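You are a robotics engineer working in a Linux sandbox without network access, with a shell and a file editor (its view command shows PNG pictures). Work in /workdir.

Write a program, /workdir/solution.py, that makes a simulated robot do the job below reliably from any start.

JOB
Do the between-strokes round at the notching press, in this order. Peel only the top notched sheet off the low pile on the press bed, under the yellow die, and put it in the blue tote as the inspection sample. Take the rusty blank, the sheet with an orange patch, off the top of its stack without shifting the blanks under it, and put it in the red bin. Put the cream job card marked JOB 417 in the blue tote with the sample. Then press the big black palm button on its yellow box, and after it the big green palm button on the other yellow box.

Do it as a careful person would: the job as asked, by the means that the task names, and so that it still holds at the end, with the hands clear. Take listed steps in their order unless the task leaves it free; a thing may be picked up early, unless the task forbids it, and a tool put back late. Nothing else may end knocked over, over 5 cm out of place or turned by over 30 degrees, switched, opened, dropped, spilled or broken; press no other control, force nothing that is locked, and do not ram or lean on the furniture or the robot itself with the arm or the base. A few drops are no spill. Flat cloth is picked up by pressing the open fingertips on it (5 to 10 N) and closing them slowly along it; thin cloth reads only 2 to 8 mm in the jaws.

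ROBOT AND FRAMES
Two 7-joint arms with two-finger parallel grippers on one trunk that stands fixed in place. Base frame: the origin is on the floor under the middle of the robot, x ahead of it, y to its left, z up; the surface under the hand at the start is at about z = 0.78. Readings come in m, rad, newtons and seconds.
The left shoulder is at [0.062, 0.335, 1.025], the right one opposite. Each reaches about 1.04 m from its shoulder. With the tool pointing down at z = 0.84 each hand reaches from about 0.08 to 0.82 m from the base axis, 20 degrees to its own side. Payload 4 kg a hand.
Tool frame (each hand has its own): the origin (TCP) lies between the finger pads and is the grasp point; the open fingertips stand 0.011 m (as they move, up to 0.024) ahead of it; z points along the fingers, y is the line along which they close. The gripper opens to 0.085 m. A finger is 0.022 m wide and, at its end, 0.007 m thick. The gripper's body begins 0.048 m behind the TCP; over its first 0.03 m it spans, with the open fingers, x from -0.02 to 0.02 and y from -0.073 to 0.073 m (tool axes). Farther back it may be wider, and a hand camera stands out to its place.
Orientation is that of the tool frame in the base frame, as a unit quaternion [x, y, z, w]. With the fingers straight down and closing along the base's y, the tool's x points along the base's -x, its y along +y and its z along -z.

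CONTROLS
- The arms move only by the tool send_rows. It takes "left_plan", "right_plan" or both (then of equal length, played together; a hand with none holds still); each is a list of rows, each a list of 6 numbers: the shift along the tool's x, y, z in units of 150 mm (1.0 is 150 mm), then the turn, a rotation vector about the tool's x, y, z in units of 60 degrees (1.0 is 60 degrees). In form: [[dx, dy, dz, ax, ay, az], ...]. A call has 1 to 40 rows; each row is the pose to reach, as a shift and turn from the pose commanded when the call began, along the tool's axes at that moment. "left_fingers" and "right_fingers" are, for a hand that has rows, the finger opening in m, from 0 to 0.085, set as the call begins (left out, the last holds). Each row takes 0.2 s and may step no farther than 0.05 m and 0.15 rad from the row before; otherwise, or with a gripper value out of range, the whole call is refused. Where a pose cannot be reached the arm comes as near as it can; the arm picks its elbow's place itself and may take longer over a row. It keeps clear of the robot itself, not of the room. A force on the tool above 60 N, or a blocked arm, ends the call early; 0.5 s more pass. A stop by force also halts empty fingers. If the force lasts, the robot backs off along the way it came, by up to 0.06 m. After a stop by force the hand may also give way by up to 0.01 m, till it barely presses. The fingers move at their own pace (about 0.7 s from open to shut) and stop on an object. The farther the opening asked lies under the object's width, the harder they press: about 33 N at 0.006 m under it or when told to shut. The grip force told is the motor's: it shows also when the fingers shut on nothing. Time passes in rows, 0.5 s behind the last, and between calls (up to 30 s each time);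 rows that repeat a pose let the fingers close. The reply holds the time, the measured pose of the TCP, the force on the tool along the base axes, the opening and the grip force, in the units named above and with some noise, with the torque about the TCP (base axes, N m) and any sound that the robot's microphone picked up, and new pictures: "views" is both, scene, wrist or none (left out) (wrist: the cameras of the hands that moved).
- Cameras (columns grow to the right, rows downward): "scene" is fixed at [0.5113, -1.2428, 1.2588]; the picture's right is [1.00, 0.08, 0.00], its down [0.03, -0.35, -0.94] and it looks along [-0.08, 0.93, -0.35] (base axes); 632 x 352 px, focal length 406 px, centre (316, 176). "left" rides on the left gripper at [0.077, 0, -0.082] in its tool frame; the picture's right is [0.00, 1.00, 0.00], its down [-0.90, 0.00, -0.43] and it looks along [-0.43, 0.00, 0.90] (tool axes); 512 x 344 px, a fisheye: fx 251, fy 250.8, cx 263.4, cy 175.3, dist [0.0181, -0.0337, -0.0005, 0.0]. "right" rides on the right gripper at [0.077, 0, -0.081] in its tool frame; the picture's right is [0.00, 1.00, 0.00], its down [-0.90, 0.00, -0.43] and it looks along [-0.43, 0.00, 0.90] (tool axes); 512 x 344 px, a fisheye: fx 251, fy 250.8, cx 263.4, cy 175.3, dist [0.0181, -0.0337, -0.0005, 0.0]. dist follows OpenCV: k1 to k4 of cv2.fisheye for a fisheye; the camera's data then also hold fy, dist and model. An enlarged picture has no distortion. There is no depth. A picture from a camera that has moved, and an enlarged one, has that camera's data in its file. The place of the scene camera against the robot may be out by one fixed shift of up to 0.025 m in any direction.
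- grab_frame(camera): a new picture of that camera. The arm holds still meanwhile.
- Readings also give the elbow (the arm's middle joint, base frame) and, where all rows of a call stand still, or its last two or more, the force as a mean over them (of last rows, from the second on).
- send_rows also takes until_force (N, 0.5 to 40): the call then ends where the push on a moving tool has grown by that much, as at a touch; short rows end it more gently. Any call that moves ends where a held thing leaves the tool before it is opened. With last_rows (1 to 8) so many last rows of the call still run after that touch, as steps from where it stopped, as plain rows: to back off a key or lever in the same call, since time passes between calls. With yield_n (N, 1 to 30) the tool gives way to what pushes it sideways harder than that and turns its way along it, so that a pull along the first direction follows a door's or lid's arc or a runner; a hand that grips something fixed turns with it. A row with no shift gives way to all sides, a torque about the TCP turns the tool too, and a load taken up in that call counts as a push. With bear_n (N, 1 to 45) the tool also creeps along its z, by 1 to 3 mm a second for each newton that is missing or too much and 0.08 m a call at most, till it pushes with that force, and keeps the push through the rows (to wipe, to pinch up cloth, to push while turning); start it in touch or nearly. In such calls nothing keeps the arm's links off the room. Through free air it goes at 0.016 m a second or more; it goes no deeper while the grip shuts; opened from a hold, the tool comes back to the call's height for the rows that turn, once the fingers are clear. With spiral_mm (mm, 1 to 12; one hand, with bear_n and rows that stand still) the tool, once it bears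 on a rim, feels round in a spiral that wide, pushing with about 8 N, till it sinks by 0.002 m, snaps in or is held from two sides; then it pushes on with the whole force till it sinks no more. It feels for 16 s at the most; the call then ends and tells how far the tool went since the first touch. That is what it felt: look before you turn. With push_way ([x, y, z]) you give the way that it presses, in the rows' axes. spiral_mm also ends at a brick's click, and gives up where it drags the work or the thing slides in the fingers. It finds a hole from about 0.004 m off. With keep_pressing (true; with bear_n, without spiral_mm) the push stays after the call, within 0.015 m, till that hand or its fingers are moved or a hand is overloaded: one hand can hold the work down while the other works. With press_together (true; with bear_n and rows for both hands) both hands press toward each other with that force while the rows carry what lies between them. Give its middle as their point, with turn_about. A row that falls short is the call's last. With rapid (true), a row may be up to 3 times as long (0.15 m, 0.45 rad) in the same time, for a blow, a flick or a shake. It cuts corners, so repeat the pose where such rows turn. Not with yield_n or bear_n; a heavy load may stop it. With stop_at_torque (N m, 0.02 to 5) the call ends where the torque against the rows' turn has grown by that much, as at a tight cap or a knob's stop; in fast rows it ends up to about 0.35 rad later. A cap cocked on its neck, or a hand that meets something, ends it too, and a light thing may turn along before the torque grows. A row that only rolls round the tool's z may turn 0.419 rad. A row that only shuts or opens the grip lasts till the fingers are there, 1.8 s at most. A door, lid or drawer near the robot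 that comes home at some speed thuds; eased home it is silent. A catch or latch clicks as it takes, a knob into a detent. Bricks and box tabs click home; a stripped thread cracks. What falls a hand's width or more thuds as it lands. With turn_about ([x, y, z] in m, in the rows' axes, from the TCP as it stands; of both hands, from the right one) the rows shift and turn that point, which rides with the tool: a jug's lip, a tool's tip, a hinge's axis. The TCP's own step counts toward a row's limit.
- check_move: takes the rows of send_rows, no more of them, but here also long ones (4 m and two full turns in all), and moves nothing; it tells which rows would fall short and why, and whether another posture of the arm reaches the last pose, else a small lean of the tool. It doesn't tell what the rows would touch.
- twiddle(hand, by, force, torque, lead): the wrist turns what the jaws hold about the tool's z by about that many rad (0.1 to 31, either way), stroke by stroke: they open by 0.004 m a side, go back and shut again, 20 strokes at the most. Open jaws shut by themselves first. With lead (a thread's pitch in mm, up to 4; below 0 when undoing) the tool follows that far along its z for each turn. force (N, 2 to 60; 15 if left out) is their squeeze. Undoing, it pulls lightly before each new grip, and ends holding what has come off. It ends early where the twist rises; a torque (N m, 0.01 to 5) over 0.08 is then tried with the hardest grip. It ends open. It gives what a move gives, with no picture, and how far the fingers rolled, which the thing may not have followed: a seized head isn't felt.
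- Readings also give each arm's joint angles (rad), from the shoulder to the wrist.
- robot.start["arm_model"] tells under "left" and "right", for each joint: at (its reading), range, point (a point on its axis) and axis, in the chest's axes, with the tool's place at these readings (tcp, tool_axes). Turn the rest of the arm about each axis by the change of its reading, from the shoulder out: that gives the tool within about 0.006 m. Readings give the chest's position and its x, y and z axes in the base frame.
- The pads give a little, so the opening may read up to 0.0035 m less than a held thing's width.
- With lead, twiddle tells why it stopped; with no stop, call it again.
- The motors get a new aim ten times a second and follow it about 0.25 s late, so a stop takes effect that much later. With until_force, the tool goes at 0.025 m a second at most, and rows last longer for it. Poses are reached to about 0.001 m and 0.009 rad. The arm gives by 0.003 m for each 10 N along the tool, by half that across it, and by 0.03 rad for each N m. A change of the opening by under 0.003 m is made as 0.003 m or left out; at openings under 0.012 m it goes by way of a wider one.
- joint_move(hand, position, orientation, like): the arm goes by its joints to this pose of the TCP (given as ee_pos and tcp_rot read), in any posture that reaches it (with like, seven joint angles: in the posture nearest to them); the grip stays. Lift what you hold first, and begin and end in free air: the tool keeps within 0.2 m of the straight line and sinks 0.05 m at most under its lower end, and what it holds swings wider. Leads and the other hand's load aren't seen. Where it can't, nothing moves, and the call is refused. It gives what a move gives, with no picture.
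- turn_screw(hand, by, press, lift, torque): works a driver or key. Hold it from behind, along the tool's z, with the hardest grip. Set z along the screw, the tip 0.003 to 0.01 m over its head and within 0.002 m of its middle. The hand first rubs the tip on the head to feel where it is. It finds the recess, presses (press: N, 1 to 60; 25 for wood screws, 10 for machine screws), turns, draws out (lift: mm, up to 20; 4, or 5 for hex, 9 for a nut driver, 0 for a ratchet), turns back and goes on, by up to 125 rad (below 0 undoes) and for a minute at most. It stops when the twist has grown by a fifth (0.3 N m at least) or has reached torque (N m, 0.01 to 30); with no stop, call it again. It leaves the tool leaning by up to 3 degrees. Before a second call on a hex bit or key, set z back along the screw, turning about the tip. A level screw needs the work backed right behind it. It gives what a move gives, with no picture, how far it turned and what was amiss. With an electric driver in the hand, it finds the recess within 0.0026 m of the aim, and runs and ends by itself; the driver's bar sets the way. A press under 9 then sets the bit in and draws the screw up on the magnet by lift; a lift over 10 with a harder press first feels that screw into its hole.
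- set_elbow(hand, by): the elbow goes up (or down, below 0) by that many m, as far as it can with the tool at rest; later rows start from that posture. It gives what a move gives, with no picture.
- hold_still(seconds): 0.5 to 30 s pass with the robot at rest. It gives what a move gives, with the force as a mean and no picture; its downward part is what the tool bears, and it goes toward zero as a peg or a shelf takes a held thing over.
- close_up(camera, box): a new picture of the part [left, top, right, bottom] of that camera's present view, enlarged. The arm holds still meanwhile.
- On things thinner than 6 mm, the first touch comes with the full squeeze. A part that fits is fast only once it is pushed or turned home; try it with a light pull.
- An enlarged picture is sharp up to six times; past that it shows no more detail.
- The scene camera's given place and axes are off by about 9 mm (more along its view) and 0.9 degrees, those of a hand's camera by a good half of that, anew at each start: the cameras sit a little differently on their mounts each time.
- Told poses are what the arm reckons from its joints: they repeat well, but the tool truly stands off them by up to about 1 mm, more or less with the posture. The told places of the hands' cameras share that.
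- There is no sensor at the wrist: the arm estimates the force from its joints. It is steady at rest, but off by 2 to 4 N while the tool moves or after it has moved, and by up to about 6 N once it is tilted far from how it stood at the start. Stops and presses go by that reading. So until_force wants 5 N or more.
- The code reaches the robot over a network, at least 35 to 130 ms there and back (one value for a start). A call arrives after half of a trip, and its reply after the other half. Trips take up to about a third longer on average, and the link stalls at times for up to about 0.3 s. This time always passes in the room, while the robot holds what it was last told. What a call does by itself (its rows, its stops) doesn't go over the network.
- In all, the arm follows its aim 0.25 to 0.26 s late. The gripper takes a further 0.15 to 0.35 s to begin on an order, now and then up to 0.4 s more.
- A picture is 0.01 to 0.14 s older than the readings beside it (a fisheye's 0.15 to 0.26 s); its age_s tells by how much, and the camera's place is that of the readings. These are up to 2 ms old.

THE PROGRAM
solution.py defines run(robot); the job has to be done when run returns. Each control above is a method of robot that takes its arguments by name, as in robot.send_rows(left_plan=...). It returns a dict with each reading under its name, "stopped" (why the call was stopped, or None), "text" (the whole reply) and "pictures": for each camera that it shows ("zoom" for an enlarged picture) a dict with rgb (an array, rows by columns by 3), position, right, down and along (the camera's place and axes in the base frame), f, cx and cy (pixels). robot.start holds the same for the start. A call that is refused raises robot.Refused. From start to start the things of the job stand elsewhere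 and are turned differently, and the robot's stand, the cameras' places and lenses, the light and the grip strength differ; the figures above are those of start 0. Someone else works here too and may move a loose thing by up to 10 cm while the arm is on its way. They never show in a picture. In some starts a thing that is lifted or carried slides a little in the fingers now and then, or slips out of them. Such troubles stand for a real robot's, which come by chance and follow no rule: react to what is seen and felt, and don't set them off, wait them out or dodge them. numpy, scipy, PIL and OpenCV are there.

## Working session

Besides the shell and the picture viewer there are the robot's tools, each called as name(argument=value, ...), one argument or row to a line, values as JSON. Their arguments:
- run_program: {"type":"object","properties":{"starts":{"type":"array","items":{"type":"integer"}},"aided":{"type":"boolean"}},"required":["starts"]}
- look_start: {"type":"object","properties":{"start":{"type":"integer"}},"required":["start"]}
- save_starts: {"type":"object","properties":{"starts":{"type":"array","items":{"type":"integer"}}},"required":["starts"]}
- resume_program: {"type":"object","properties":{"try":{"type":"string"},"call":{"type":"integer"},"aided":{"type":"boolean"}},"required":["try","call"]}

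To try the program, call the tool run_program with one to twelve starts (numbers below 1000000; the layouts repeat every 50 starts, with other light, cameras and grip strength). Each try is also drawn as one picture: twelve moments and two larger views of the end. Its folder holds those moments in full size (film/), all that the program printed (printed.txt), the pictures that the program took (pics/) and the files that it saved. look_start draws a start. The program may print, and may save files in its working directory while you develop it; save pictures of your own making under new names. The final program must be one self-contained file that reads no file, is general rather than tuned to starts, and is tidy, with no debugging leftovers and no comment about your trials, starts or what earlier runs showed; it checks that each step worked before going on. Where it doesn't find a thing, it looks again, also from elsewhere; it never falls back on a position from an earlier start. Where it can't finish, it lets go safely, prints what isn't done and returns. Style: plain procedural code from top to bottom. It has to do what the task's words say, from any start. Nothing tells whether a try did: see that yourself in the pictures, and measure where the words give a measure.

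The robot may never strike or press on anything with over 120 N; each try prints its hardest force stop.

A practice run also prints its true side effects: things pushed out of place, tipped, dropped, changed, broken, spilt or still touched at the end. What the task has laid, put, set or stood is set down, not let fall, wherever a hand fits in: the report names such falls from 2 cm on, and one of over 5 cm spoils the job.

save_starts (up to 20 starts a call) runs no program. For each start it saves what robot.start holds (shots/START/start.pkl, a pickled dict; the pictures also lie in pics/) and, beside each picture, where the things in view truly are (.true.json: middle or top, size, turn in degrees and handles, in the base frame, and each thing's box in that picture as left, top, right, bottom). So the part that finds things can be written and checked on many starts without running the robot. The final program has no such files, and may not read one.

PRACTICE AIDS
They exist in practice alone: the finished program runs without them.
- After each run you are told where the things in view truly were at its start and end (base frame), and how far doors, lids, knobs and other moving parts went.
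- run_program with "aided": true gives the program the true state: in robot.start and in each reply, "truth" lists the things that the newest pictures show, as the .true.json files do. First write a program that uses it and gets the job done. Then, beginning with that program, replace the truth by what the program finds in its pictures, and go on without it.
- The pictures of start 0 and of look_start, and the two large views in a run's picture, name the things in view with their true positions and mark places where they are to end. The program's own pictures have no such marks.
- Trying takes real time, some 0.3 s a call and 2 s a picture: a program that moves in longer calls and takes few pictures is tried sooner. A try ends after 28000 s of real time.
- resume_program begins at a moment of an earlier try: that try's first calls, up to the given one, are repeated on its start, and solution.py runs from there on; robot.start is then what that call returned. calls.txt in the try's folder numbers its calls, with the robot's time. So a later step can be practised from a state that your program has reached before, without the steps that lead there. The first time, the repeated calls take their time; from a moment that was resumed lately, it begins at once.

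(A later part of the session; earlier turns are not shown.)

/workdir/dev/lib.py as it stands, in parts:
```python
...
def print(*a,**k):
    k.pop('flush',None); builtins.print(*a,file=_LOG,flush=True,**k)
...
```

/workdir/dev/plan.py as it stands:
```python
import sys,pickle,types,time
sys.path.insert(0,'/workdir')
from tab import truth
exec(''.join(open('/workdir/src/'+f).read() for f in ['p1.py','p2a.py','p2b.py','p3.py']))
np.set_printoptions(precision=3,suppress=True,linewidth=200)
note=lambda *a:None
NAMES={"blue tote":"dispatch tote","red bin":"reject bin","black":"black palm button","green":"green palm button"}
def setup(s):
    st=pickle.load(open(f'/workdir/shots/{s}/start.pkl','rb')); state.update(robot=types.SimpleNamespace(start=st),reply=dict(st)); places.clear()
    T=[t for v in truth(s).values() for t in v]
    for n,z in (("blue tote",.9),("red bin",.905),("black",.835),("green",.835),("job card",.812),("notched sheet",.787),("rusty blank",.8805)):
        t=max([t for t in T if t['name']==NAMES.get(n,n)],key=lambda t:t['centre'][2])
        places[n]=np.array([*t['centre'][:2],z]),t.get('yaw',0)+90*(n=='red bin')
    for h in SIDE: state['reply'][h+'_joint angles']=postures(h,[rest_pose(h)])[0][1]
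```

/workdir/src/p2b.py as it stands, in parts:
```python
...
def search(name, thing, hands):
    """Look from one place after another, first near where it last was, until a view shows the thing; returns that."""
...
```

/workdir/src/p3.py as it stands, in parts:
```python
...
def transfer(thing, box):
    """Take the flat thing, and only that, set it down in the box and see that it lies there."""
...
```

run_program(
  starts=[41,91,141,191,241,291],
  aided=true,
)

```text
start 41: the program ran to its end; ended at 423 s after 196 calls; force stops 0; side effects: none; picture: runs/074_start41/film.png
truly, at the start (base frame, m): notched sheet middle [0.819, -0.103, 0.787], turned -77.0 degrees; dispatch tote middle [0.461, -0.138, 0.84], turned 180.0 degrees; rusty blank middle [0.702, 0.334, 0.88], turned -90.0 degrees; reject bin middle [0.353, 0.472, 0.842], turned 90.0 degrees; job card middle [0.3, 0.054, 0.811], turned -90.0 degrees; black palm button middle [0.535, 0.08, 0.849], slid to -0.0 (shut 0.0, open 0.006); green palm button middle [0.535, -0.3, 0.849], slid to -0.0 (shut 0.0, open 0.006); counter reset button middle [0.515, 0.255, 0.852], slid to -0.0 (shut 0.0, open 0.005); mode selector middle [0.53, 0.35, 0.854], turned to 0.0 degrees (shut 0.0, open 60.0); stop button middle [0.52, 0.415, 0.852], slid to -0.0 (shut 0.0, open 0.005); start button middle [0.52, 0.465, 0.852], slid to -0.0 (shut 0.0, open 0.005); sanding block middle [0.3, 0.054, 0.795], turned -90.0 degrees; mains isolator middle [0.43, -0.78, 0.863], turned to 90.0 degrees (shut 0.0, open 90.0); emergency stop knob middle [0.535, 0.53, 0.869], slid to 0.0 (shut 0.0, open 0.008); steel blank middle [0.702, 0.334, 0.879], turned -91.0 degrees; steel blank middle [0.702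, 0.334, 0.879], turned -91.0 degrees
truly, at the end (base frame, m): notched sheet middle [0.494, -0.158, 0.784], turned 180.0 degrees; dispatch tote middle [0.461, -0.138, 0.84], turned 180.0 degrees; rusty blank middle [0.352, 0.477, 0.784], turned -1.0 degrees; reject bin middle [0.353, 0.472, 0.843], turned 90.0 degrees; job card middle [0.459, -0.093, 0.786], turned 180.0 degrees; black palm button middle [0.535, 0.08, 0.849], slid to -0.0 (shut 0.0, open 0.006); green palm button middle [0.535, -0.3, 0.849], slid to -0.0 (shut 0.0, open 0.006); big spanner middle [0.255, 0.774, 0.785], turned -88.0 degrees; shank nut middle [0.939, -0.149, 1.039], turned to 0.0 degrees (shut 0.0, open 360.0); emergency stop knob middle [0.535, 0.53, 0.869], slid to 0.0 (shut 0.0, open 0.008)
truly, parts that move: black palm button slides from 0 (shut) to 6 (open) mm: -0 at the start, -0 to 6 on the way, -0 at the end; green palm button slides from 0 (shut) to 6 (open) mm: -0 at the start, -0 to 6 on the way, -0 at the end; counter reset button slides from 0 (shut) to 5 (open) mm: -0 at the start, -0 to -0 on the way, -0 at the end; mode selector turns from 0 (shut) to 60 (open) degrees: 0 at the start, 0 to 0 on the way, 0 at the end; stop button slides from 0 (shut) to 5 (open) mm: -0 at the start, -0 to -0 on the way, -0 at the end; start button slides from 0 (shut) to 5 (open) mm: -0 at the start, -0 to -0 on the way, -0 at the end; mains isolator turns from 0 (shut) to 90 (open) degrees: 90 at the start, 90 to 90 on the way, 90 at the end; emergency stop knob slides from 0 (shut) to 8 (open) mm: 0 at the start, 0 to 0 on the way, 0 at the end
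The round is done.

start 91: the program ran to its end; ended at 466 s after 210 calls; force stops 0; side effects: none; picture: runs/074_start91/film.png
truly, at the start (base frame, m): notched sheet middle [0.819, -0.103, 0.787], turned -77.0 degrees; dispatch tote middle [0.461, -0.138, 0.84], turned 180.0 degrees; rusty blank middle [0.702, 0.334, 0.88], turned -90.0 degrees; reject bin middle [0.353, 0.472, 0.842], turned 90.0 degrees; job card middle [0.3, 0.054, 0.811], turned -90.0 degrees; black palm button middle [0.535, 0.08, 0.849], slid to -0.0 (shut 0.0, open 0.006); green palm button middle [0.535, -0.3, 0.849], slid to -0.0 (shut 0.0, open 0.006); counter reset button middle [0.515, 0.255, 0.852], slid to -0.0 (shut 0.0, open 0.005); mains isolator middle [0.43, -0.78, 0.863], turned to 90.0 degrees (shut 0.0, open 90.0); sanding block middle [0.3, 0.054, 0.795], turned -90.0 degrees; mode selector middle [0.53, 0.35, 0.854], turned to 0.0 degrees (shut 0.0, open 60.0)
truly, at the end (base frame, m): notched sheet middle [0.49, -0.159, 0.784], turned 180.0 degrees; dispatch tote middle [0.461, -0.138, 0.84], turned 180.0 degrees; rusty blank middle [0.352, 0.466, 0.784], turned -180.0 degrees; reject bin middle [0.353, 0.471, 0.843], turned 90.0 degrees; job card middle [0.461, -0.092, 0.786], turned 180.0 degrees; black palm button middle [0.535, 0.08, 0.849], slid to -0.0 (shut 0.0, open 0.006); green palm button middle [0.535, -0.3, 0.849], slid to -0.0 (shut 0.0, open 0.006); big spanner middle [0.255, 0.774, 0.785], turned -88.0 degrees; emergency stop knob middle [0.535, 0.53, 0.869], slid to 0.0 (shut 0.0, open 0.008); shank nut middle [0.939, -0.149, 1.039], turned to 0.0 degrees (shut 0.0, open 360.0)
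truly, parts that move: black palm button slides from 0 (shut) to 6 (open) mm: -0 at the start, -0 to 6 on the way, -0 at the end; green palm button slides from 0 (shut) to 6 (open) mm: -0 at the start, -0 to 6 on the way, -0 at the end; counter reset button slides from 0 (shut) to 5 (open) mm: -0 at the start, -0 to -0 on the way, -0 at the end; mains isolator turns from 0 (shut) to 90 (open) degrees: 90 at the start, 90 to 90 on the way, 90 at the end; mode selector turns from 0 (shut) to 60 (open) degrees: 0 at the start, 0 to 0 on the way, 0 at the end; stop button slides from 0 (shut) to 5 (open) mm: -0 at the start, -0 to -0 on the way, -0 at the end; start button slides from 0 (shut) to 5 (open) mm: -0 at the start, -0 to -0 on the way, -0 at the end; emergency stop knob slides from 0 (shut) to 8 (open) mm: 0 at the start, 0 to 0 on the way, 0 at the end
The round is done.

start 141: the program ran to its end; ended at 460 s after 218 calls; force stops 0; side effects: none; picture: runs/074_start141/film.png
truly, at the start (base frame, m): notched sheet middle [0.819, -0.103, 0.787], turned -77.0 degrees; dispatch tote middle [0.461, -0.138, 0.84], turned 180.0 degrees; rusty blank middle [0.702, 0.334, 0.88], turned -90.0 degrees; reject bin middle [0.353, 0.472, 0.842], turned 90.0 degrees; job card middle [0.3, 0.054, 0.811], turned -90.0 degrees; black palm button middle [0.535, 0.08, 0.849], slid to -0.0 (shut 0.0, open 0.006); green palm button middle [0.535, -0.3, 0.849], slid to -0.0 (shut 0.0, open 0.006); counter reset button middle [0.515, 0.255, 0.852], slid to -0.0 (shut 0.0, open 0.005); sanding block middle [0.3, 0.054, 0.795], turned -90.0 degrees; mode selector middle [0.53, 0.35, 0.854], turned to 0.0 degrees (shut 0.0, open 60.0)
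truly, at the end (base frame, m): notched sheet middle [0.492, -0.158, 0.784], turned -179.0 degrees; dispatch tote middle [0.461, -0.138, 0.84], turned 180.0 degrees; reject bin middle [0.353, 0.472, 0.843], turned 90.0 degrees; job card middle [0.461, -0.093, 0.786], turned 180.0 degrees; black palm button middle [0.535, 0.08, 0.849], slid to -0.0 (shut 0.0, open 0.006); green palm button middle [0.535, -0.3, 0.849], slid to -0.0 (shut 0.0, open 0.006); big spanner middle [0.255, 0.774, 0.785], turned -88.0 degrees; shank nut middle [0.939, -0.149, 1.039], turned to 0.0 degrees (shut 0.0, open 360.0); emergency stop knob middle [0.535, 0.53, 0.869], slid to 0.0 (shut 0.0, open 0.008)
truly, parts that move: black palm button slides from 0 (shut) to 6 (open) mm: -0 at the start, -0 to 6 on the way, -0 at the end; green palm button slides from 0 (shut) to 6 (open) mm: -0 at the start, -0 to 6 on the way, -0 at the end; counter reset button slides from 0 (shut) to 5 (open) mm: -0 at the start, -0 to -0 on the way, -0 at the end; mode selector turns from 0 (shut) to 60 (open) degrees: 0 at the start, 0 to 0 on the way, 0 at the end; stop button slides from 0 (shut) to 5 (open) mm: -0 at the start, -0 to -0 on the way, -0 at the end; start button slides from 0 (shut) to 5 (open) mm: -0 at the start, -0 to -0 on the way, -0 at the end; emergency stop knob slides from 0 (shut) to 8 (open) mm: 0 at the start, 0 to 0 on the way, 0 at the end; mains isolator turns from 0 (shut) to 90 (open) degrees: 90 at the start, 90 to 90 on the way, 90 at the end
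The round is done.

start 191: the program ran to its end; ended at 459 s after 222 calls; force stops 0; side effects: none; picture: runs/074_start191/film.png
truly, at the start (base frame, m): notched sheet middle [0.819, -0.103, 0.787], turned -77.0 degrees; dispatch tote middle [0.461, -0.138, 0.84], turned 180.0 degrees; rusty blank middle [0.702, 0.334, 0.88], turned -90.0 degrees; reject bin middle [0.353, 0.472, 0.842], turned 90.0 degrees; job card middle [0.3, 0.054, 0.811], turned -90.0 degrees; black palm button middle [0.535, 0.08, 0.849], slid to -0.0 (shut 0.0, open 0.006); green palm button middle [0.535, -0.3, 0.849], slid to -0.0 (shut 0.0, open 0.006); counter reset button middle [0.515, 0.255, 0.852], slid to -0.0 (shut 0.0, open 0.005); mode selector middle [0.53, 0.35, 0.854], turned to 0.0 degrees (shut 0.0, open 60.0); stop button middle [0.52, 0.415, 0.852], slid to -0.0 (shut 0.0, open 0.005); start button middle [0.52, 0.465, 0.852], slid to -0.0 (shut 0.0, open 0.005); mains isolator middle [0.43, -0.78, 0.863], turned to 90.0 degrees (shut 0.0, open 90.0); sanding block middle [0.3, 0.054, 0.795], turned -90.0 degrees; emergency stop knob middle [0.535, 0.53, 0.869], slid to 0.0 (shut 0.0, open 0.008); steel blank middle [0.702, 0.334, 0.879], turned -91.0 degrees; steel blank middle [0.702, 0.334, 0.879], turned -91.0 degrees
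truly, at the end (base frame, m): notched sheet middle [0.494, -0.158, 0.784], turned 180.0 degrees; dispatch tote middle [0.461, -0.138, 0.84], turned 180.0 degrees; reject bin middle [0.353, 0.472, 0.843], turned 90.0 degrees; job card middle [0.46, -0.093, 0.786], turned 180.0 degrees; black palm button middle [0.535, 0.08, 0.849], slid to -0.0 (shut 0.0, open 0.006); green palm button middle [0.535, -0.3, 0.849], slid to -0.0 (shut 0.0, open 0.006); big spanner middle [0.255, 0.774, 0.785], turned -88.0 degrees; emergency stop knob middle [0.535, 0.53, 0.869], slid to 0.0 (shut 0.0, open 0.008); shank nut middle [0.939, -0.149, 1.039], turned to 0.0 degrees (shut 0.0, open 360.0)
truly, parts that move: black palm button slides from 0 (shut) to 6 (open) mm: -0 at the start, -0 to 6 on the way, -0 at the end; green palm button slides from 0 (shut) to 6 (open) mm: -0 at the start, -0 to 6 on the way, -0 at the end; counter reset button slides from 0 (shut) to 5 (open) mm: -0 at the start, -0 to -0 on the way, -0 at the end; mode selector turns from 0 (shut) to 60 (open) degrees: 0 at the start, 0 to 0 on the way, 0 at the end; stop button slides from 0 (shut) to 5 (open) mm: -0 at the start, -0 to -0 on the way, -0 at the end; start button slides from 0 (shut) to 5 (open) mm: -0 at the start, -0 to -0 on the way, -0 at the end; mains isolator turns from 0 (shut) to 90 (open) degrees: 90 at the start, 90 to 90 on the way, 90 at the end; emergency stop knob slides from 0 (shut) to 8 (open) mm: 0 at the start, 0 to 0 on the way, 0 at the end
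The round is done.

start 241: the program ran to its end; ended at 443 s after 156 calls; force stops 0; side effects: none; picture: runs/074_start241/film.png
truly, at the start (base frame, m): notched sheet middle [0.819, -0.103, 0.787], turned -77.0 degrees; dispatch tote middle [0.461, -0.138, 0.84], turned 180.0 degrees; rusty blank middle [0.702, 0.334, 0.88], turned -90.0 degrees; reject bin middle [0.353, 0.472, 0.842], turned 90.0 degrees; job card middle [0.3, 0.054, 0.811], turned -90.0 degrees; black palm button middle [0.535, 0.08, 0.849], slid to -0.0 (shut 0.0, open 0.006); green palm button middle [0.535, -0.3, 0.849], slid to -0.0 (shut 0.0, open 0.006); counter reset button middle [0.515, 0.255, 0.852], slid to -0.0 (shut 0.0, open 0.005); mode selector middle [0.53, 0.35, 0.854], turned to 0.0 degrees (shut 0.0, open 60.0); stop button middle [0.52, 0.415, 0.852], slid to -0.0 (shut 0.0, open 0.005); start button middle [0.52, 0.465, 0.852], slid to -0.0 (shut 0.0, open 0.005); sanding block middle [0.3, 0.054, 0.795], turned -90.0 degrees; steel blank middle [0.702, 0.334, 0.879], turned -91.0 degrees; steel blank middle [0.702, 0.334, 0.879], turned -91.0 degrees; steel blank middle [0.702, 0.334, 0.878], turned -91.0 degrees; steel blank middle [0.701, 0.335, 0.875], turned -92.0 degrees
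truly, at the end (base frame, m): notched sheet middle [0.807, -0.104, 0.787], turned -76.0 degrees; dispatch tote middle [0.461, -0.138, 0.84], turned 180.0 degrees; rusty blank middle [0.702, 0.334, 0.88], turned -90.0 degrees; reject bin middle [0.353, 0.472, 0.842], turned 90.0 degrees; job card middle [0.3, 0.054, 0.811], turned -90.0 degrees; black palm button middle [0.535, 0.08, 0.849], slid to -0.0 (shut 0.0, open 0.006); green palm button middle [0.535, -0.3, 0.849], slid to -0.0 (shut 0.0, open 0.006); big spanner middle [0.255, 0.774, 0.785], turned -88.0 degrees; marker pen middle [0.35, 0.75, 0.789], turned -82.0 degrees; emergency stop knob middle [0.535, 0.53, 0.869], slid to 0.0 (shut 0.0, open 0.008)
truly, parts that move: black palm button slides from 0 (shut) to 6 (open) mm: -0 at the start, -0 to -0 on the way, -0 at the end; green palm button slides from 0 (shut) to 6 (open) mm: -0 at the start, -0 to -0 on the way, -0 at the end; counter reset button slides from 0 (shut) to 5 (open) mm: -0 at the start, -0 to -0 on the way, -0 at the end; mode selector turns from 0 (shut) to 60 (open) degrees: 0 at the start, 0 to 0 on the way, 0 at the end; stop button slides from 0 (shut) to 5 (open) mm: -0 at the start, -0 to -0 on the way, -0 at the end; start button slides from 0 (shut) to 5 (open) mm: -0 at the start, -0 to -0 on the way, -0 at the end; emergency stop knob slides from 0 (shut) to 8 (open) mm: 0 at the start, 0 to 0 on the way, 0 at the end; mains isolator turns from 0 (shut) to 90 (open) degrees: 90 at the start, 90 to 90 on the way, 90 at the end
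Stopped: the notched sheet was not found. Not done: the notched sheet into the blue tote; the rusty blank into the red bin; the job card into the blue tote; pressing the black palm button; pressing the green palm button.

start 291: the program ran to its end; ended at 465 s after 216 calls; force stops 0; side effects: none; picture: runs/074_start291/film.png
truly, at the start (base frame, m): notched sheet middle [0.819, -0.103, 0.787], turned -77.0 degrees; dispatch tote middle [0.461, -0.138, 0.84], turned 180.0 degrees; rusty blank middle [0.702, 0.334, 0.88], turned -90.0 degrees; reject bin middle [0.353, 0.472, 0.842], turned 90.0 degrees; job card middle [0.3, 0.054, 0.811], turned -90.0 degrees; black palm button middle [0.535, 0.08, 0.849], slid to -0.0 (shut 0.0, open 0.006); green palm button middle [0.535, -0.3, 0.849], slid to -0.0 (shut 0.0, open 0.006); counter reset button middle [0.515, 0.255, 0.852], slid to -0.0 (shut 0.0, open 0.005); mode selector middle [0.53, 0.35, 0.854], turned to 0.0 degrees (shut 0.0, open 60.0); stop button middle [0.52, 0.415, 0.852], slid to -0.0 (shut 0.0, open 0.005); start button middle [0.52, 0.465, 0.852], slid to -0.0 (shut 0.0, open 0.005); mains isolator middle [0.43, -0.78, 0.863], turned to 90.0 degrees (shut 0.0, open 90.0); sanding block middle [0.3, 0.054, 0.795], turned -90.0 degrees; emergency stop knob middle [0.535, 0.53, 0.869], slid to 0.0 (shut 0.0, open 0.008); steel blank middle [0.702, 0.334, 0.879], turned -91.0 degrees; steel blank middle [0.702, 0.334, 0.879], turned -91.0 degrees
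truly, at the end (base frame, m): notched sheet middle [0.492, -0.156, 0.784], turned 179.0 degrees; dispatch tote middle [0.461, -0.138, 0.84], turned 180.0 degrees; rusty blank middle [0.351, 0.476, 0.784], turned -1.0 degrees; reject bin middle [0.353, 0.472, 0.843], turned 90.0 degrees; job card middle [0.463, -0.093, 0.786], turned 180.0 degrees; black palm button middle [0.535, 0.08, 0.849], slid to -0.0 (shut 0.0, open 0.006); green palm button middle [0.535, -0.3, 0.849], slid to -0.0 (shut 0.0, open 0.006); big spanner middle [0.255, 0.774, 0.785], turned -88.0 degrees; marker pen middle [0.35, 0.75, 0.789], turned -82.0 degrees; shank nut middle [0.939, -0.149, 1.039], turned to 0.0 degrees (shut 0.0, open 360.0); emergency stop knob middle [0.535, 0.53, 0.869], slid to 0.0 (shut 0.0, open 0.008)
truly, parts that move: black palm button slides from 0 (shut) to 6 (open) mm: -0 at the start, -0 to 6 on the way, -0 at the end; green palm button slides from 0 (shut) to 6 (open) mm: -0 at the start, -0 to 6 on the way, -0 at the end; counter reset button slides from 0 (shut) to 5 (open) mm: -0 at the start, -0 to -0 on the way, -0 at the end; mode selector turns from 0 (shut) to 60 (open) degrees: 0 at the start, 0 to 0 on the way, 0 at the end; stop button slides from 0 (shut) to 5 (open) mm: -0 at the start, -0 to -0 on the way, -0 at the end; start button slides from 0 (shut) to 5 (open) mm: -0 at the start, -0 to -0 on the way, -0 at the end; mains isolator turns from 0 (shut) to 90 (open) degrees: 90 at the start, 90 to 90 on the way, 90 at the end; emergency stop knob slides from 0 (shut) to 8 (open) mm: 0 at the start, 0 to 0 on the way, 0 at the end
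The round is done.
```

```bash
cd /workdir; for s in 41 91 141 191 241 291; do echo == $s; grep -a "^GRIP" runs/074_start$s/log.txt | head -2 | sed 's/np.float64//g' | cut -c1-120;  grep -a "pinch_up<transfer" runs/074_start$s/log.txt | grep -v "move<" | head -8 | cut -c1-170; done; echo; awk '/^GRIP/{f=1} f' runs/074_start241/log.txt | grep -v "joint_move" | cut -c1-180 | head -90
```

```text
== 41
GRIP None inf
GRIP ['right', 13, 46, 1, 60, -0.0185] 13.00920229262535
 73 171.2 r send_rows  send<pinch_up<transfer [ 0.7422 -0.1504  0.784 ] F [-1.7 -2.9 10.7] w 0.0436 3.6  
 74 172.9 r send_rows  send<pinch_up<transfer [ 0.7442 -0.1509  0.7892] F [-0.9 -1.8 12.9] w 0.0292 22.8  
 75 176.9 r send_rows  send<pinch_up<transfer [ 0.7717 -0.1449  0.8646] F [-1.9  0.7  0.9] w 0.0008 16.4  
117 264.7 l send_rows  send<pinch_up<transfer [0.6141 0.2977 0.8779] F [ 0.  -2.  12.6] w 0.0352 4.7  
118 266.3 l send_rows  send<pinch_up<transfer [0.6164 0.298  0.8826] F [-2.  -0.9 16.8] w 0.0228 22.7  
119 270.2 l send_rows  send<pinch_up<transfer [0.6366 0.298  0.9463] F [ 0.5 -1.1 -1.6] w 0.0008 15.6  
149 341.8 r send_rows  send<pinch_up<transfer [0.3528 0.0554 0.8174] F [-0.9  0.3  5.1] w 0.0304 1.8  
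150 343.4 r send_rows  send<pinch_up<transfer [0.3521 0.0562 0.8213] F [-2.8  0.5 12. ] w 0.0192 22.8  
== 91
GRIP None inf
GRIP ['right', 13, 46, 1, 60, -0.0185] 12.951320411299161
 73 179.0 r send_rows  send<pinch_up<transfer [ 0.7399 -0.1523  0.7848] F [1.6 1.4 8.8] w 0.0432 3.5  
 74 180.8 r send_rows  send<pinch_up<transfer [ 0.7426 -0.1526  0.7898] F [ 1.9  0.9 13.1] w 0.0275 35.5  
 75 184.8 r send_rows  send<pinch_up<transfer [ 0.7685 -0.1457  0.8645] F [ 2.   1.8 -1.2] w 0.0007 13.1  
116 276.6 l send_rows  send<pinch_up<transfer [0.6154 0.2954 0.8785] F [-1.9 -0.2  9.4] w 0.0344 4.5  
117 278.3 l send_rows  send<pinch_up<transfer [0.6175 0.2951 0.8837] F [-2.5  0.5 11.7] w 0.0216 38.3  
118 282.3 l send_rows  send<pinch_up<transfer [0.6369 0.2965 0.9467] F [-1.9 -0.2 -3.7] w 0.0007 30.7  
160 379.7 r send_rows  send<pinch_up<transfer [0.3531 0.0554 0.8176] F [1.9 0.3 2.2] w 0.0304 1.5  
161 381.6 r send_rows  send<pinch_up<transfer [0.3516 0.0558 0.8232] F [ 0.8  0.4 12.6] w 0.0176 38.0  
== 141
GRIP None inf
GRIP ['right', 13, 46, 1, 60, -0.0185] 12.68537599623725
 82 186.7 r send_rows  send<pinch_up<transfer [ 0.7427 -0.1505  0.7844] F [-3.3 -1.5  9.8] w 0.0432 3.3  
 83 188.3 r send_rows  send<pinch_up<transfer [ 0.7447 -0.1519  0.7912] F [-2.1 -4.7 15.4] w 0.026 39.2  
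 84 192.3 r send_rows  send<pinch_up<transfer [ 0.7718 -0.145   0.8654] F [-1.9 -0.9 -0.4] w 0.0008 20.4  
135 291.2 l send_rows  send<pinch_up<transfer [0.6178 0.2959 0.8796] F [-3.5  1.2 12.6] w 0.0343 4.7  
136 292.8 l send_rows  send<pinch_up<transfer [0.6205 0.2954 0.8863] F [-1.   1.6 17. ] w 0.0221 41.9  
137 296.7 l send_rows  send<pinch_up<transfer [0.6403 0.2966 0.9466] F [ 0.4 -0.3  0.1] w 0.0008 36.0  
170 380.9 r send_rows  send<pinch_up<transfer [0.3536 0.0546 0.8173] F [0.5 2.  0.4] w 0.0304 1.3  
171 382.6 r send_rows  send<pinch_up<transfer [0.3532 0.0551 0.8238] F [-0.6  0.6 13.7] w 0.0161 43.5  
== 191
GRIP ['right', 10, 49, 1, 60, -0.0185] 17.18080894978146
GRIP ['left', 0, 37, 1, 0, -0.037] 4.431396729408274
 82 181.0 r send_rows  send<pinch_up<transfer [ 0.7428 -0.1499  0.785 ] F [-1.2  3.  10.1] w 0.0473 4.4  
 83 182.7 r send_rows  send<pinch_up<transfer [ 0.7448 -0.1502  0.7925] F [-3.  -0.1 16.2] w 0.0248 41.5  
 84 186.7 r send_rows  send<pinch_up<transfer [ 0.7756 -0.1405  0.8743] F [-1.3  1.5  6.9] w 0.001 34.7  
135 286.7 l send_rows  send<pinch_up<transfer [0.6166 0.2995 0.8783] F [ 0.9  1.5 11.2] w 0.0339 4.7  
136 288.3 l send_rows  send<pinch_up<transfer [0.6189 0.299  0.8839] F [ 1.3  2.9 16.1] w 0.0206 41.9  
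137 292.4 l send_rows  send<pinch_up<transfer [0.6377 0.2987 0.9468] F [ 1.3  1.8 -1. ] w 0.0007 34.7  
170 376.3 r send_rows  send<pinch_up<transfer [0.3501 0.0552 0.8177] F [ 1.3 -0.5  4. ] w 0.0304 2.0  
171 378.0 r send_rows  send<pinch_up<transfer [0.3496 0.0564 0.8251] F [-0.3 -1.1 16.6] w 0.0168 42.0  
== 241
GRIP None inf
GRIP ['right', 13, 46, 1, 60, -0.0185] 12.836425239974082
 91 207.7 r send_rows  send<pinch_up<transfer [ 0.738  -0.1498  0.7828] F [-1.7 -2.  11.3] w 0.0445 3.6  
 92 209.9 r send_rows  send<pinch_up<transfer [ 0.7396 -0.1503  0.7888] F [-1.7 -2.3 15.4] w 0.0268 22.2  
 93 211.6 r send_rows  send<pinch_up<transfer [ 0.74   -0.1498  0.8111] F [-0.4 -0.6 -0.5] w 0.0 19.2  the held thing left the tool
 94 213.7 r send_rows  send<pinch_up<transfer [ 0.74   -0.1498  0.811 ] F [-0.4 -0.7 -0.5] w 0.0419 0.0  
 95 216.3 r send_rows  send<pinch_up<transfer [ 0.7074 -0.1563  0.9143] F [ 0.2 -1.  -0.7] w 0.0419 0.1  
== 291
GRIP None inf
GRIP ['right', 13, 46, 1, 60, -0.0185] 13.164931532603996
 82 189.0 r send_rows  send<pinch_up<transfer [ 0.7431 -0.1494  0.7849] F [ 0.1  0.4 10.9] w 0.0436 3.0  
 83 190.6 r send_rows  send<pinch_up<transfer [ 0.7451 -0.1507  0.7907] F [-1.6 -3.6 14.3] w 0.0259 39.0  
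 84 194.6 r send_rows  send<pinch_up<transfer [ 0.7725 -0.1431  0.8666] F [ 0.  -1.4  2.6] w 0.0007 31.4  
136 299.1 l send_rows  send<pinch_up<transfer [0.6181 0.2956 0.8783] F [-2.7 -2.3 14.2] w 0.0338 5.6  
137 300.9 l send_rows  send<pinch_up<transfer [0.6197 0.2955 0.8832] F [-2.9 -1.9 15.5] w 0.0216 38.6  
138 304.9 l send_rows  send<pinch_up<transfer [0.6398 0.2966 0.9462] F [-2.2 -0.1  1. ] w 0.0007 31.2  
170 381.3 r send_rows  send<pinch_up<transfer [0.3511 0.054  0.8177] F [-0.8 -0.3  3.3] w 0.0302 1.8  
171 382.9 r send_rows  send<pinch_up<transfer [0.3497 0.0548 0.824 ] F [-1.6  0.  13.5] w 0.0176 39.1  

GRIP None inf
 52 136.5 r grab_frame look<inspect<approach [ 0.5501 -0.1175  1.1303] F [ 1.2 -2.2  0.4] w 0.0157 0.1  
 53 139.3 r send_rows  send<move<inspect [ 0.6797 -0.1174  0.9171] F [ 0.7 -0.1  0. ] w 0.0157 0.1  
 55 140.4 r grab_frame look<inspect<approach [ 0.6797 -0.1174  0.9172] F [ 0.6 -0.2  0. ] w 0.0157 0.0  
QUALITY notched sheet 0.63960767
      ERR notched sheet [-2.3  5.1] -5.0
EDGES [0.4733 3.2795 1.9163 0.398 ]
      ERR notched sheet [-3.3 -0.3] 0.0
GRIP ['right', 13, 46, 1, 60, -0.0185] 12.836425239974082
 56 147.6 r send_rows  send<move<rise [ 0.5487 -0.1165  1.1294] F [ 2.5 -1.8 -0.4] w 0.0157 0.0  
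 57 148.6 r send_rows  send<move<rise [ 0.5509 -0.1181  1.1292] F [ 1.8 -0.3 -0.3] w 0.0157 0.0  
 60 152.0 r grab_frame look<approach<transfer [ 0.5501 -0.1335  1.1302] F [ 0.3 -1.   1. ] w 0.0157 0.0  
 61 154.8 r send_rows  send<move<approach [ 0.6821 -0.1347  0.8966] F [ 1.  -1.8  1.5] w 0.0851 0.0  
 63 155.9 r grab_frame look<approach<transfer [ 0.6823 -0.1346  0.8971] F [ 1.  -1.8  1.5] w 0.0851 0.1  
QUALITY notched sheet 0.6424693
      ERR notched sheet [-2.2  5.3] -5.0
EDGES [ 0.4494  3.173   1.861  -0.015 ]
      ERR notched sheet [-3.2  0.5] 0.0
 64 159.4 r send_rows  send<move<slide_to [ 0.8138 -0.103   0.8123] F [ 0.4 -0.7  0.8] w 0.0851 0.0  
 65 162.0 r send_rows  send<lower<touch [ 0.8146 -0.1033  0.8   ] F [-0.4  0.3  1.9] w 0.0851 0.0  the force on the tool change
 66 163.2 r send_rows  send<slide_to<draw_out [ 0.8151 -0.1032  0.7998] F [-0.2  0.   5.4] w 0.0851 0.1  
 67 167.1 r send_rows  send<slide_to<draw_out [ 0.769  -0.113   0.7995] F [3.1 0.2 7.2] w 0.0851 0.2  
 68 168.2 r send_rows  send<slide_to<draw_out [ 0.7669 -0.114   0.8176] F [ 0.4 -0.9 -0.3] w 0.0851 0.1  
 69 169.8 r send_rows  send<move<draw_out [ 0.6841 -0.1335  0.898 ] F [ 0.2 -0.7  0.5] w 0.0851 0.0  
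      ERR notched sheet [-1.9  0.4] 2.0
 71 171.0 r grab_frame look<draw_out<transfer [ 0.6843 -0.1331  0.8975] F [ 0.2 -0.6  0.4] w 0.0851 0.0  
      TRUE notched sheet [0.787, -0.11, 0.787] -79.0 tilt 0
EDGES [ 5.5127 -0.1283  3.2544  1.3623]
      ERR notched sheet [-3.2  0.1] 1.0
 72 173.7 r send_rows  send<move<slide_to [ 0.7804 -0.1103  0.8127] F [ 0.8 -1.2  1.5] w 0.0851 0.1  
 73 176.6 r send_rows  send<lower<touch [ 0.7823 -0.1093  0.8   ] F [ 1.2 -1.   3.2] w 0.0851 0.0  the force on the tool change
 74 177.8 r send_rows  send<slide_to<draw_out [ 0.7824 -0.1101  0.7997] F [ 0.3 -0.8  6.4] w 0.0851 0.7  
 75 179.8 r send_rows  send<slide_to<draw_out [ 0.7686 -0.1143  0.7996] F [ 4.6 -0.2  6.1] w 0.0851 0.1  
 76 180.9 r send_rows  send<slide_to<draw_out [ 0.7662 -0.1133  0.8196] F [ 2.5 -0.8  0. ] w 0.0851 0.0  
 77 182.5 r send_rows  send<move<draw_out [ 0.684  -0.1333  0.8976] F [2.5 1.4 0.5] w 0.0851 0.1  
      ERR notched sheet [-1.5  1.2] -0.2
 79 183.7 r grab_frame look<draw_out<transfer [ 0.6843 -0.1332  0.8972] F [2.3 1.4 0.4] w 0.0851 0.0  
      TRUE notched sheet [0.777, -0.113, 0.787] -77.0 tilt 0
EDGES [ 5.7004 -0.473   3.3803  1.5074]
      ERR notched sheet [-2.4 -0.1] -0.2
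 80 186.3 r send_rows  send<move<slide_to [ 0.7719 -0.1135  0.8121] F [ 1.3 -0.9  1.3] w 0.0851 0.0  
 81 189.0 r send_rows  send<lower<touch [ 0.7726 -0.1127  0.7999] F [0.6 0.  2.2] w 0.0851 0.0  the force on the tool change
 82 190.2 r send_rows  send<slide_to<draw_out [ 0.7729 -0.1129  0.7996] F [1.5 0.1 5.6] w 0.0851 0.3  
 83 191.7 r send_rows  send<slide_to<draw_out [ 0.7684 -0.1124  0.7996] F [2.5 0.6 6.3] w 0.0857 0.3  
 84 192.9 r send_rows  send<slide_to<draw_out [ 0.7666 -0.1126  0.8194] F [0.9 0.7 0.1] w 0.0851 0.1  
 85 194.5 r send_rows  send<move<draw_out [ 0.6829 -0.1335  0.8967] F [0.6 1.1 1. ] w 0.0851 0.1  
      ERR notched sheet [-2.3  0.2] -0.0
 87 195.6 r grab_frame look<draw_out<transfer [ 0.6832 -0.1335  0.8964] F [0.6 1.  1. ] w 0.0851 0.0  
EDGES [ 5.9399 -0.3964  3.6417  1.8444]
      ERR notched sheet [-3.1  0.4] -0.0
 88 202.3 r send_rows  send<move<pinch_up [ 0.7082 -0.1559  0.8238] F [-1.3 -0.6  1.2] w 0.0428 0.1  
 89 204.2 r send_rows  send<move<pinch_up [ 0.7365 -0.1499  0.7929] F [-1.1 -2.7  1.8] w 0.0428 0.1  
 90 206.5 r send_rows  send<lower<touch [ 0.738 -0.15   0.784] F [-1.5 -1.7  3.3] w 0.0428 0.6  the force on the tool change
 91 207.7 r send_rows  send<pinch_up<transfer [ 0.738  -0.1498  0.7828] F [-1.7 -2.  11.3] w 0.0445 3.6  
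 92 209.9 r send_rows  send<pinch_up<transfer [ 0.7396 -0.1503  0.7888] F [-1.7 -2.3 15.4] w 0.0268 22.2  
 93 211.6 r send_rows  send<pinch_up<transfer [ 0.74   -0.1498  0.8111] F [-0.4 -0.6 -0.5] w 0.0 19.2  the held thing left the tool
 94 213.7 r send_rows  send<pinch_up<transfer [ 0.74   -0.1498  0.811 ] F [-0.4 -0.7 -0.5] w 0.0419 0.0  
 95 216.3 r send_rows  send<pinch_up<transfer [ 0.7074 -0.1563  0.9143] F [ 0.2 -1.  -0.7] w 0.0419 0.1  
 96 220.4 r send_rows  send<move<rise [ 0.5494 -0.1564  1.1294] F [ 1.2 -0.7 -0.4] w 0.0419 0.0  
 98 231.8 r send_rows  send<move<find_again [ 0.6827 -0.1338  0.8964] F [-0.4 -0.1  0.7] w 0.0848 0.2  
100 232.9 r grab_frame look<find_again<transfer [ 0.6828 -0.1337  0.897 ] F [-0.4 -0.1  0.7] w 0.0848 0.1  
      TRUE notched sheet [0.807, -0.104, 0.787] -76.0 tilt 0
      ERR notched sheet [-20.5  -5.3] -1.0
EDGES [4.6194 0.4692 1.6058 0.403 ]
      ERR notched sheet [-5.6  0.7] -3.0
102 234.7 r grab_frame look<fetch<transfer [ 0.6828 -0.1337  0.8969] F [-0.4 -0.2  0.7] w 0.0848 0.1  
STRAY [-0.0413  3.3316  0.3253  0.3892]
103 243.2 r send_rows  send<move<rise [ 0.5488 -0.1326  1.1296] F [0.  0.6 0.7] w 0.0848 0.0  
104 244.2 r send_rows  send<move<rise [ 0.5506 -0.135   1.1294] F [0.4 1.  0.7] w 0.0848 0.1  
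107 248.7 l grab_frame look<look_from<search [0.2502 0.66   1.18  ] F [-1.2  1.9 -2.8] w 0.0157 0.0  
STRAY [0.5059 3.9823 3.2313 0.049 ]
110 258.7 l grab_frame look<look_from<search [0.47   0.2199 1.17  ] F [ 0.8  3.8 -2.1] w 0.0157 0.0  
STRAY [0.0429 5.1861 3.2694 0.5241]
113 268.9 l grab_frame look<look_from<search [0.44 0.52 1.17] F [ 1.8  0.2 -1.1] w 0.0157 0.1  
STRAY [3.2133 3.5174 0.1199 4.4994]
116 281.1 l grab_frame look<look_from<search [0.3205 0.0502 1.1701] F [ 1.8  2.3 -1.9] w 0.0157 0.1  
STRAY [0.106  4.0321 0.8709 3.364 ]
119 290.2 l grab_frame look<look_from<search [0.3205 0.3197 1.17  ] F [ 0.9 -1.5 -1.1] w 0.0157 0.3  
STRAY [0.4406 3.3377 3.5971 2.7957]
122 300.3 l grab_frame look<look_from<search [0.3198 0.6003 1.1706] F [ 2.6  0.  -1.1] w 0.0157 0.0  
STRAY [4.0168 0.3356 2.466  3.6437]
125 315.7 l grab_frame look<look_from<search [0.4202 0.3002 1.1396] F [-0.4  2.7 -2.8] w 0.0157 0.0  
STRAY [-0.2618  5.2132  0.7601  4.4062]
128 333.5 l grab_frame look<look_from<search [0.4195 0.4196 1.14  ] F [ 0.3 -0.9 -1.7] w 0.0157 0.0  
STRAY [0.0174 5.4307 0.3684 4.5711]
131 343.9 l grab_frame look<look_from<search [0.34   0.3999 1.1995] F [ 2.3  2.4 -1.3] w 0.0157 0.1  
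STRAY [-0.0757  4.9882  4.2138  0.3408]
135 357.4 r grab_frame look<look_from<search [ 0.4698 -0.2201  1.17  ] F [1.5 0.  0.4] w 0.0848 0.0  
STRAY [ 2.6654  3.7108 -0.0163  2.4586]
138 367.8 r grab_frame look<look_from<search [ 0.4398 -0.5196  1.1705] F [1.3 1.  0.9] w 0.0848 0.1  
```

```bash
cd /workdir; python - <<'E'
import glob,re,numpy as np
rows=[]
for f in sorted(glob.glob('runs/0[5-7]*/log.txt')):
    L=open(f,errors='ignore').read().split('\n')
    hs=[]
    for i,l in enumerate(L):
        if 'send<lower<touch' in l and i+1<len(L) and 'slide_to<draw_out' in L[i+1]:
            p=[float(x) for x in re.search(r'\[([^\]]*)\]',l).group(1).split()]
            q=[float(x) for x in re.search(r'\[([^\]]*)\]',L[i+1]).group(1).split()]
            if p[0]>0.72 and p[2]<0.805 and p[2]>0.797: hs.append((p[0],p[2],q[2]))
    if len(hs)>1: rows.append((f,hs))
d1=[];d2=[]
for f,hs in rows:
    for h in hs[1:]:
        d1.append(h[1]-hs[0][1]); d2.append(h[2]-hs[0][2])
print(len(d1)); 
for d in (d1,d2): print(np.round(1000*np.percentile(d,[0,2,10,50,90,98,100]),2))
print(np.round(np.percentile([hs[0][2] for f,hs in rows],[0,10,50,90,100]),4))
E
grep -a -c "pinch_up<transfer.*left the tool" runs/0[5-7]*/log.txt | grep -v ":0"
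```

```text
57
[-0.6 -0.4 -0.2  0.   0.1  0.2  0.3]
[-0.6  -0.49 -0.3  -0.1   0.1   0.2   0.3 ]
[0.7983 0.8011 0.8017 0.8022 0.8036]
runs/051_start241/log.txt:1
runs/053_start241/log.txt:4
runs/055_start232/log.txt:1
runs/057_start248/log.txt:1
runs/063_start283/log.txt:1
runs/066_start283/log.txt:1
runs/073_start347/log.txt:4
runs/074_start241/log.txt:1
```

```bash
cd /workdir; for r in 051_start241 053_start241 055_start232 057_start248 063_start283 066_start283; do echo == $r; grep -a "^GRIP\|pinch_up<transfer" runs/$r/log.txt | grep -v "move<" | sed 's/np.float64//g' | grep -B3 "left the tool" | cut -c1-150 | head -9; done; cat /tmp/p.py; grep -ah "^GRIP" runs/06[0-7]*/log.txt runs/05*/log.txt | sed 's/np.float64//g' | awk -F, '{print $3}' | sort | uniq -c
```

```text
== 051_start241
 85 198.0 r send_rows  send<pinch_up<transfer [ 0.7782 -0.1679  0.8675] F [0.4 0.7 0. ] w 0.0007 10.5  
GRIP ['left', 0, 40, -1, 0, -0.037] 4.286588797279206
133 288.0 l send_rows  send<pinch_up<transfer [0.6172 0.2952 0.8786] F [-9.3  3.6  9.7] w 0.0439 3.6  
134 289.2 l send_rows  send<pinch_up<transfer [0.6177 0.296  0.8719] F [0.1 0.3 0.7] w 0.0 15.4  the held thing left the tool
== 053_start241
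GRIP ['right', 12, 54, 1, 40, 0.0] 17.709224691751466
 83 192.5 r send_rows  send<pinch_up<transfer [ 0.7411 -0.1224  0.7796] F [-1.6 -0.8 12.2] w 0.0691 4.8  
 84 194.6 r send_rows  send<pinch_up<transfer [ 0.7437 -0.124   0.7877] F [-0.9 -3.1 19.9] w 0.0484 20.0  
 85 196.5 r send_rows  send<pinch_up<transfer [ 0.7388 -0.1262  0.8163] F [ 0.5 -1.3  0.3] w 0.0 17.0  the held thing left the tool
--
 87 201.1 r send_rows  send<pinch_up<transfer [ 0.7088 -0.1294  0.9236] F [ 0.5 -1.1 -1.4] w 0.0677 0.1  
121 264.3 r send_rows  send<pinch_up<transfer [ 0.7389 -0.1248  0.7796] F [ 0.4 -0.4 10.7] w 0.0691 4.5  
122 266.6 r send_rows  send<pinch_up<transfer [ 0.7405 -0.1262  0.7881] F [-1.1 -2.  16.6] w 0.0468 20.2  
123 268.1 r send_rows  send<pinch_up<transfer [ 0.7352 -0.1289  0.807 ] F [ 1.  -2.4 -0.3] w 0.0 17.0  the held thing left the tool
== 055_start232
GRIP ['right', (270.12650019676187), 46, 1, 0, 0.0] 3.1309977962887174
153 324.5 r send_rows  send<pinch_up<transfer [ 0.3012 -0.148   0.8172] F [ 2.4 -0.5  2.7] w 0.0308 1.0  
154 326.4 r send_rows  send<pinch_up<transfer [ 0.3007 -0.1499  0.8208] F [ 2.2 -1.7 11.3] w 0.0188 39.7  
155 327.5 r send_rows  pinch_up<transfer [ 0.3014 -0.1628  0.9258] F [ 0.7 -0.7 -2.4] w 0.0 32.1  the held thing left the tool
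== 057_start248
GRIP ['right', (90.26450273003704), 46, -1, 0, 0.0] 3.346677145256347
130 293.4 r send_rows  send<pinch_up<transfer [ 0.3011 -0.3594  0.8167] F [-1.   1.   5.2] w 0.0312 1.2  
131 295.1 r send_rows  send<pinch_up<transfer [ 0.3012 -0.3567  0.8204] F [ 0.2  3.1 11.4] w 0.0208 23.4  
132 296.2 r send_rows  pinch_up<transfer<transfer [ 0.3007 -0.3455  0.9252] F [-1.   2.4 -1.9] w 0.0 17.7  the held thing left the tool
== 063_start283
GRIP ['right', (-0.24347407640925667), 50, 1, 0, 0.0] 3.7851532546712328
157 366.4 r send_rows  send<pinch_up<transfer [0.25   0.0599 0.8184] F [-1.4  0.5  3.8] w 0.0336 1.9  
158 367.9 r send_rows  send<pinch_up<transfer [0.2508 0.0601 0.8249] F [-1.   0.1 15.4] w 0.0192 39.9  
159 369.2 r send_rows  pinch_up<transfer [0.2623 0.0586 0.8923] F [-1.7  1.4 -1.8] w 0.0013 31.9  the held thing left the tool
== 066_start283
GRIP ['right', (-0.23279063309462344), 50, 1, 0, 0.0] 4.282087942787008
 68 160.6 r send_rows  call<pinch_up<transfer [0.2624 0.0581 0.892 ] F [-1.3  1.7 -2.2] w 0.0015 32.5  the held thing left the tool
exec(open('/workdir/dev/plan.py').read())
for s in range(int(sys.argv[1]),50,2):
    setup(s); out=[]
    for flat,box in ((SHEET,TOTE),(BLANK,BIN),(CARD,TOTE)):
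        t0=time.time(); g,way=plan_grip(flat,box,flat['edges'],flat['slide'])
        if not g: out.append('NONE'); continue
        t1=time.time(); o=plan_placings(g,box)[0]
        out.append('%s a%-3d p%d r%2d s%3d o%3.0f g%2.0f q%d t%d%s (%.0f,%.1f)'%(g['hand'][0],g['angle'],g['pitch'],g['roll'],g['skew'],1000*g['offset'],1000*taking_way(flat,g,flat['slide'])[1],o[2],o[3],' F'[o[1]['roll']!=g['roll']],t1-t0,time.time()-t1))
    print('%2d'%s,' | '.join(out),flush=True)
      2 
     93  37
     48  40
      4  43
     98  46
     20  50
      2  54
```

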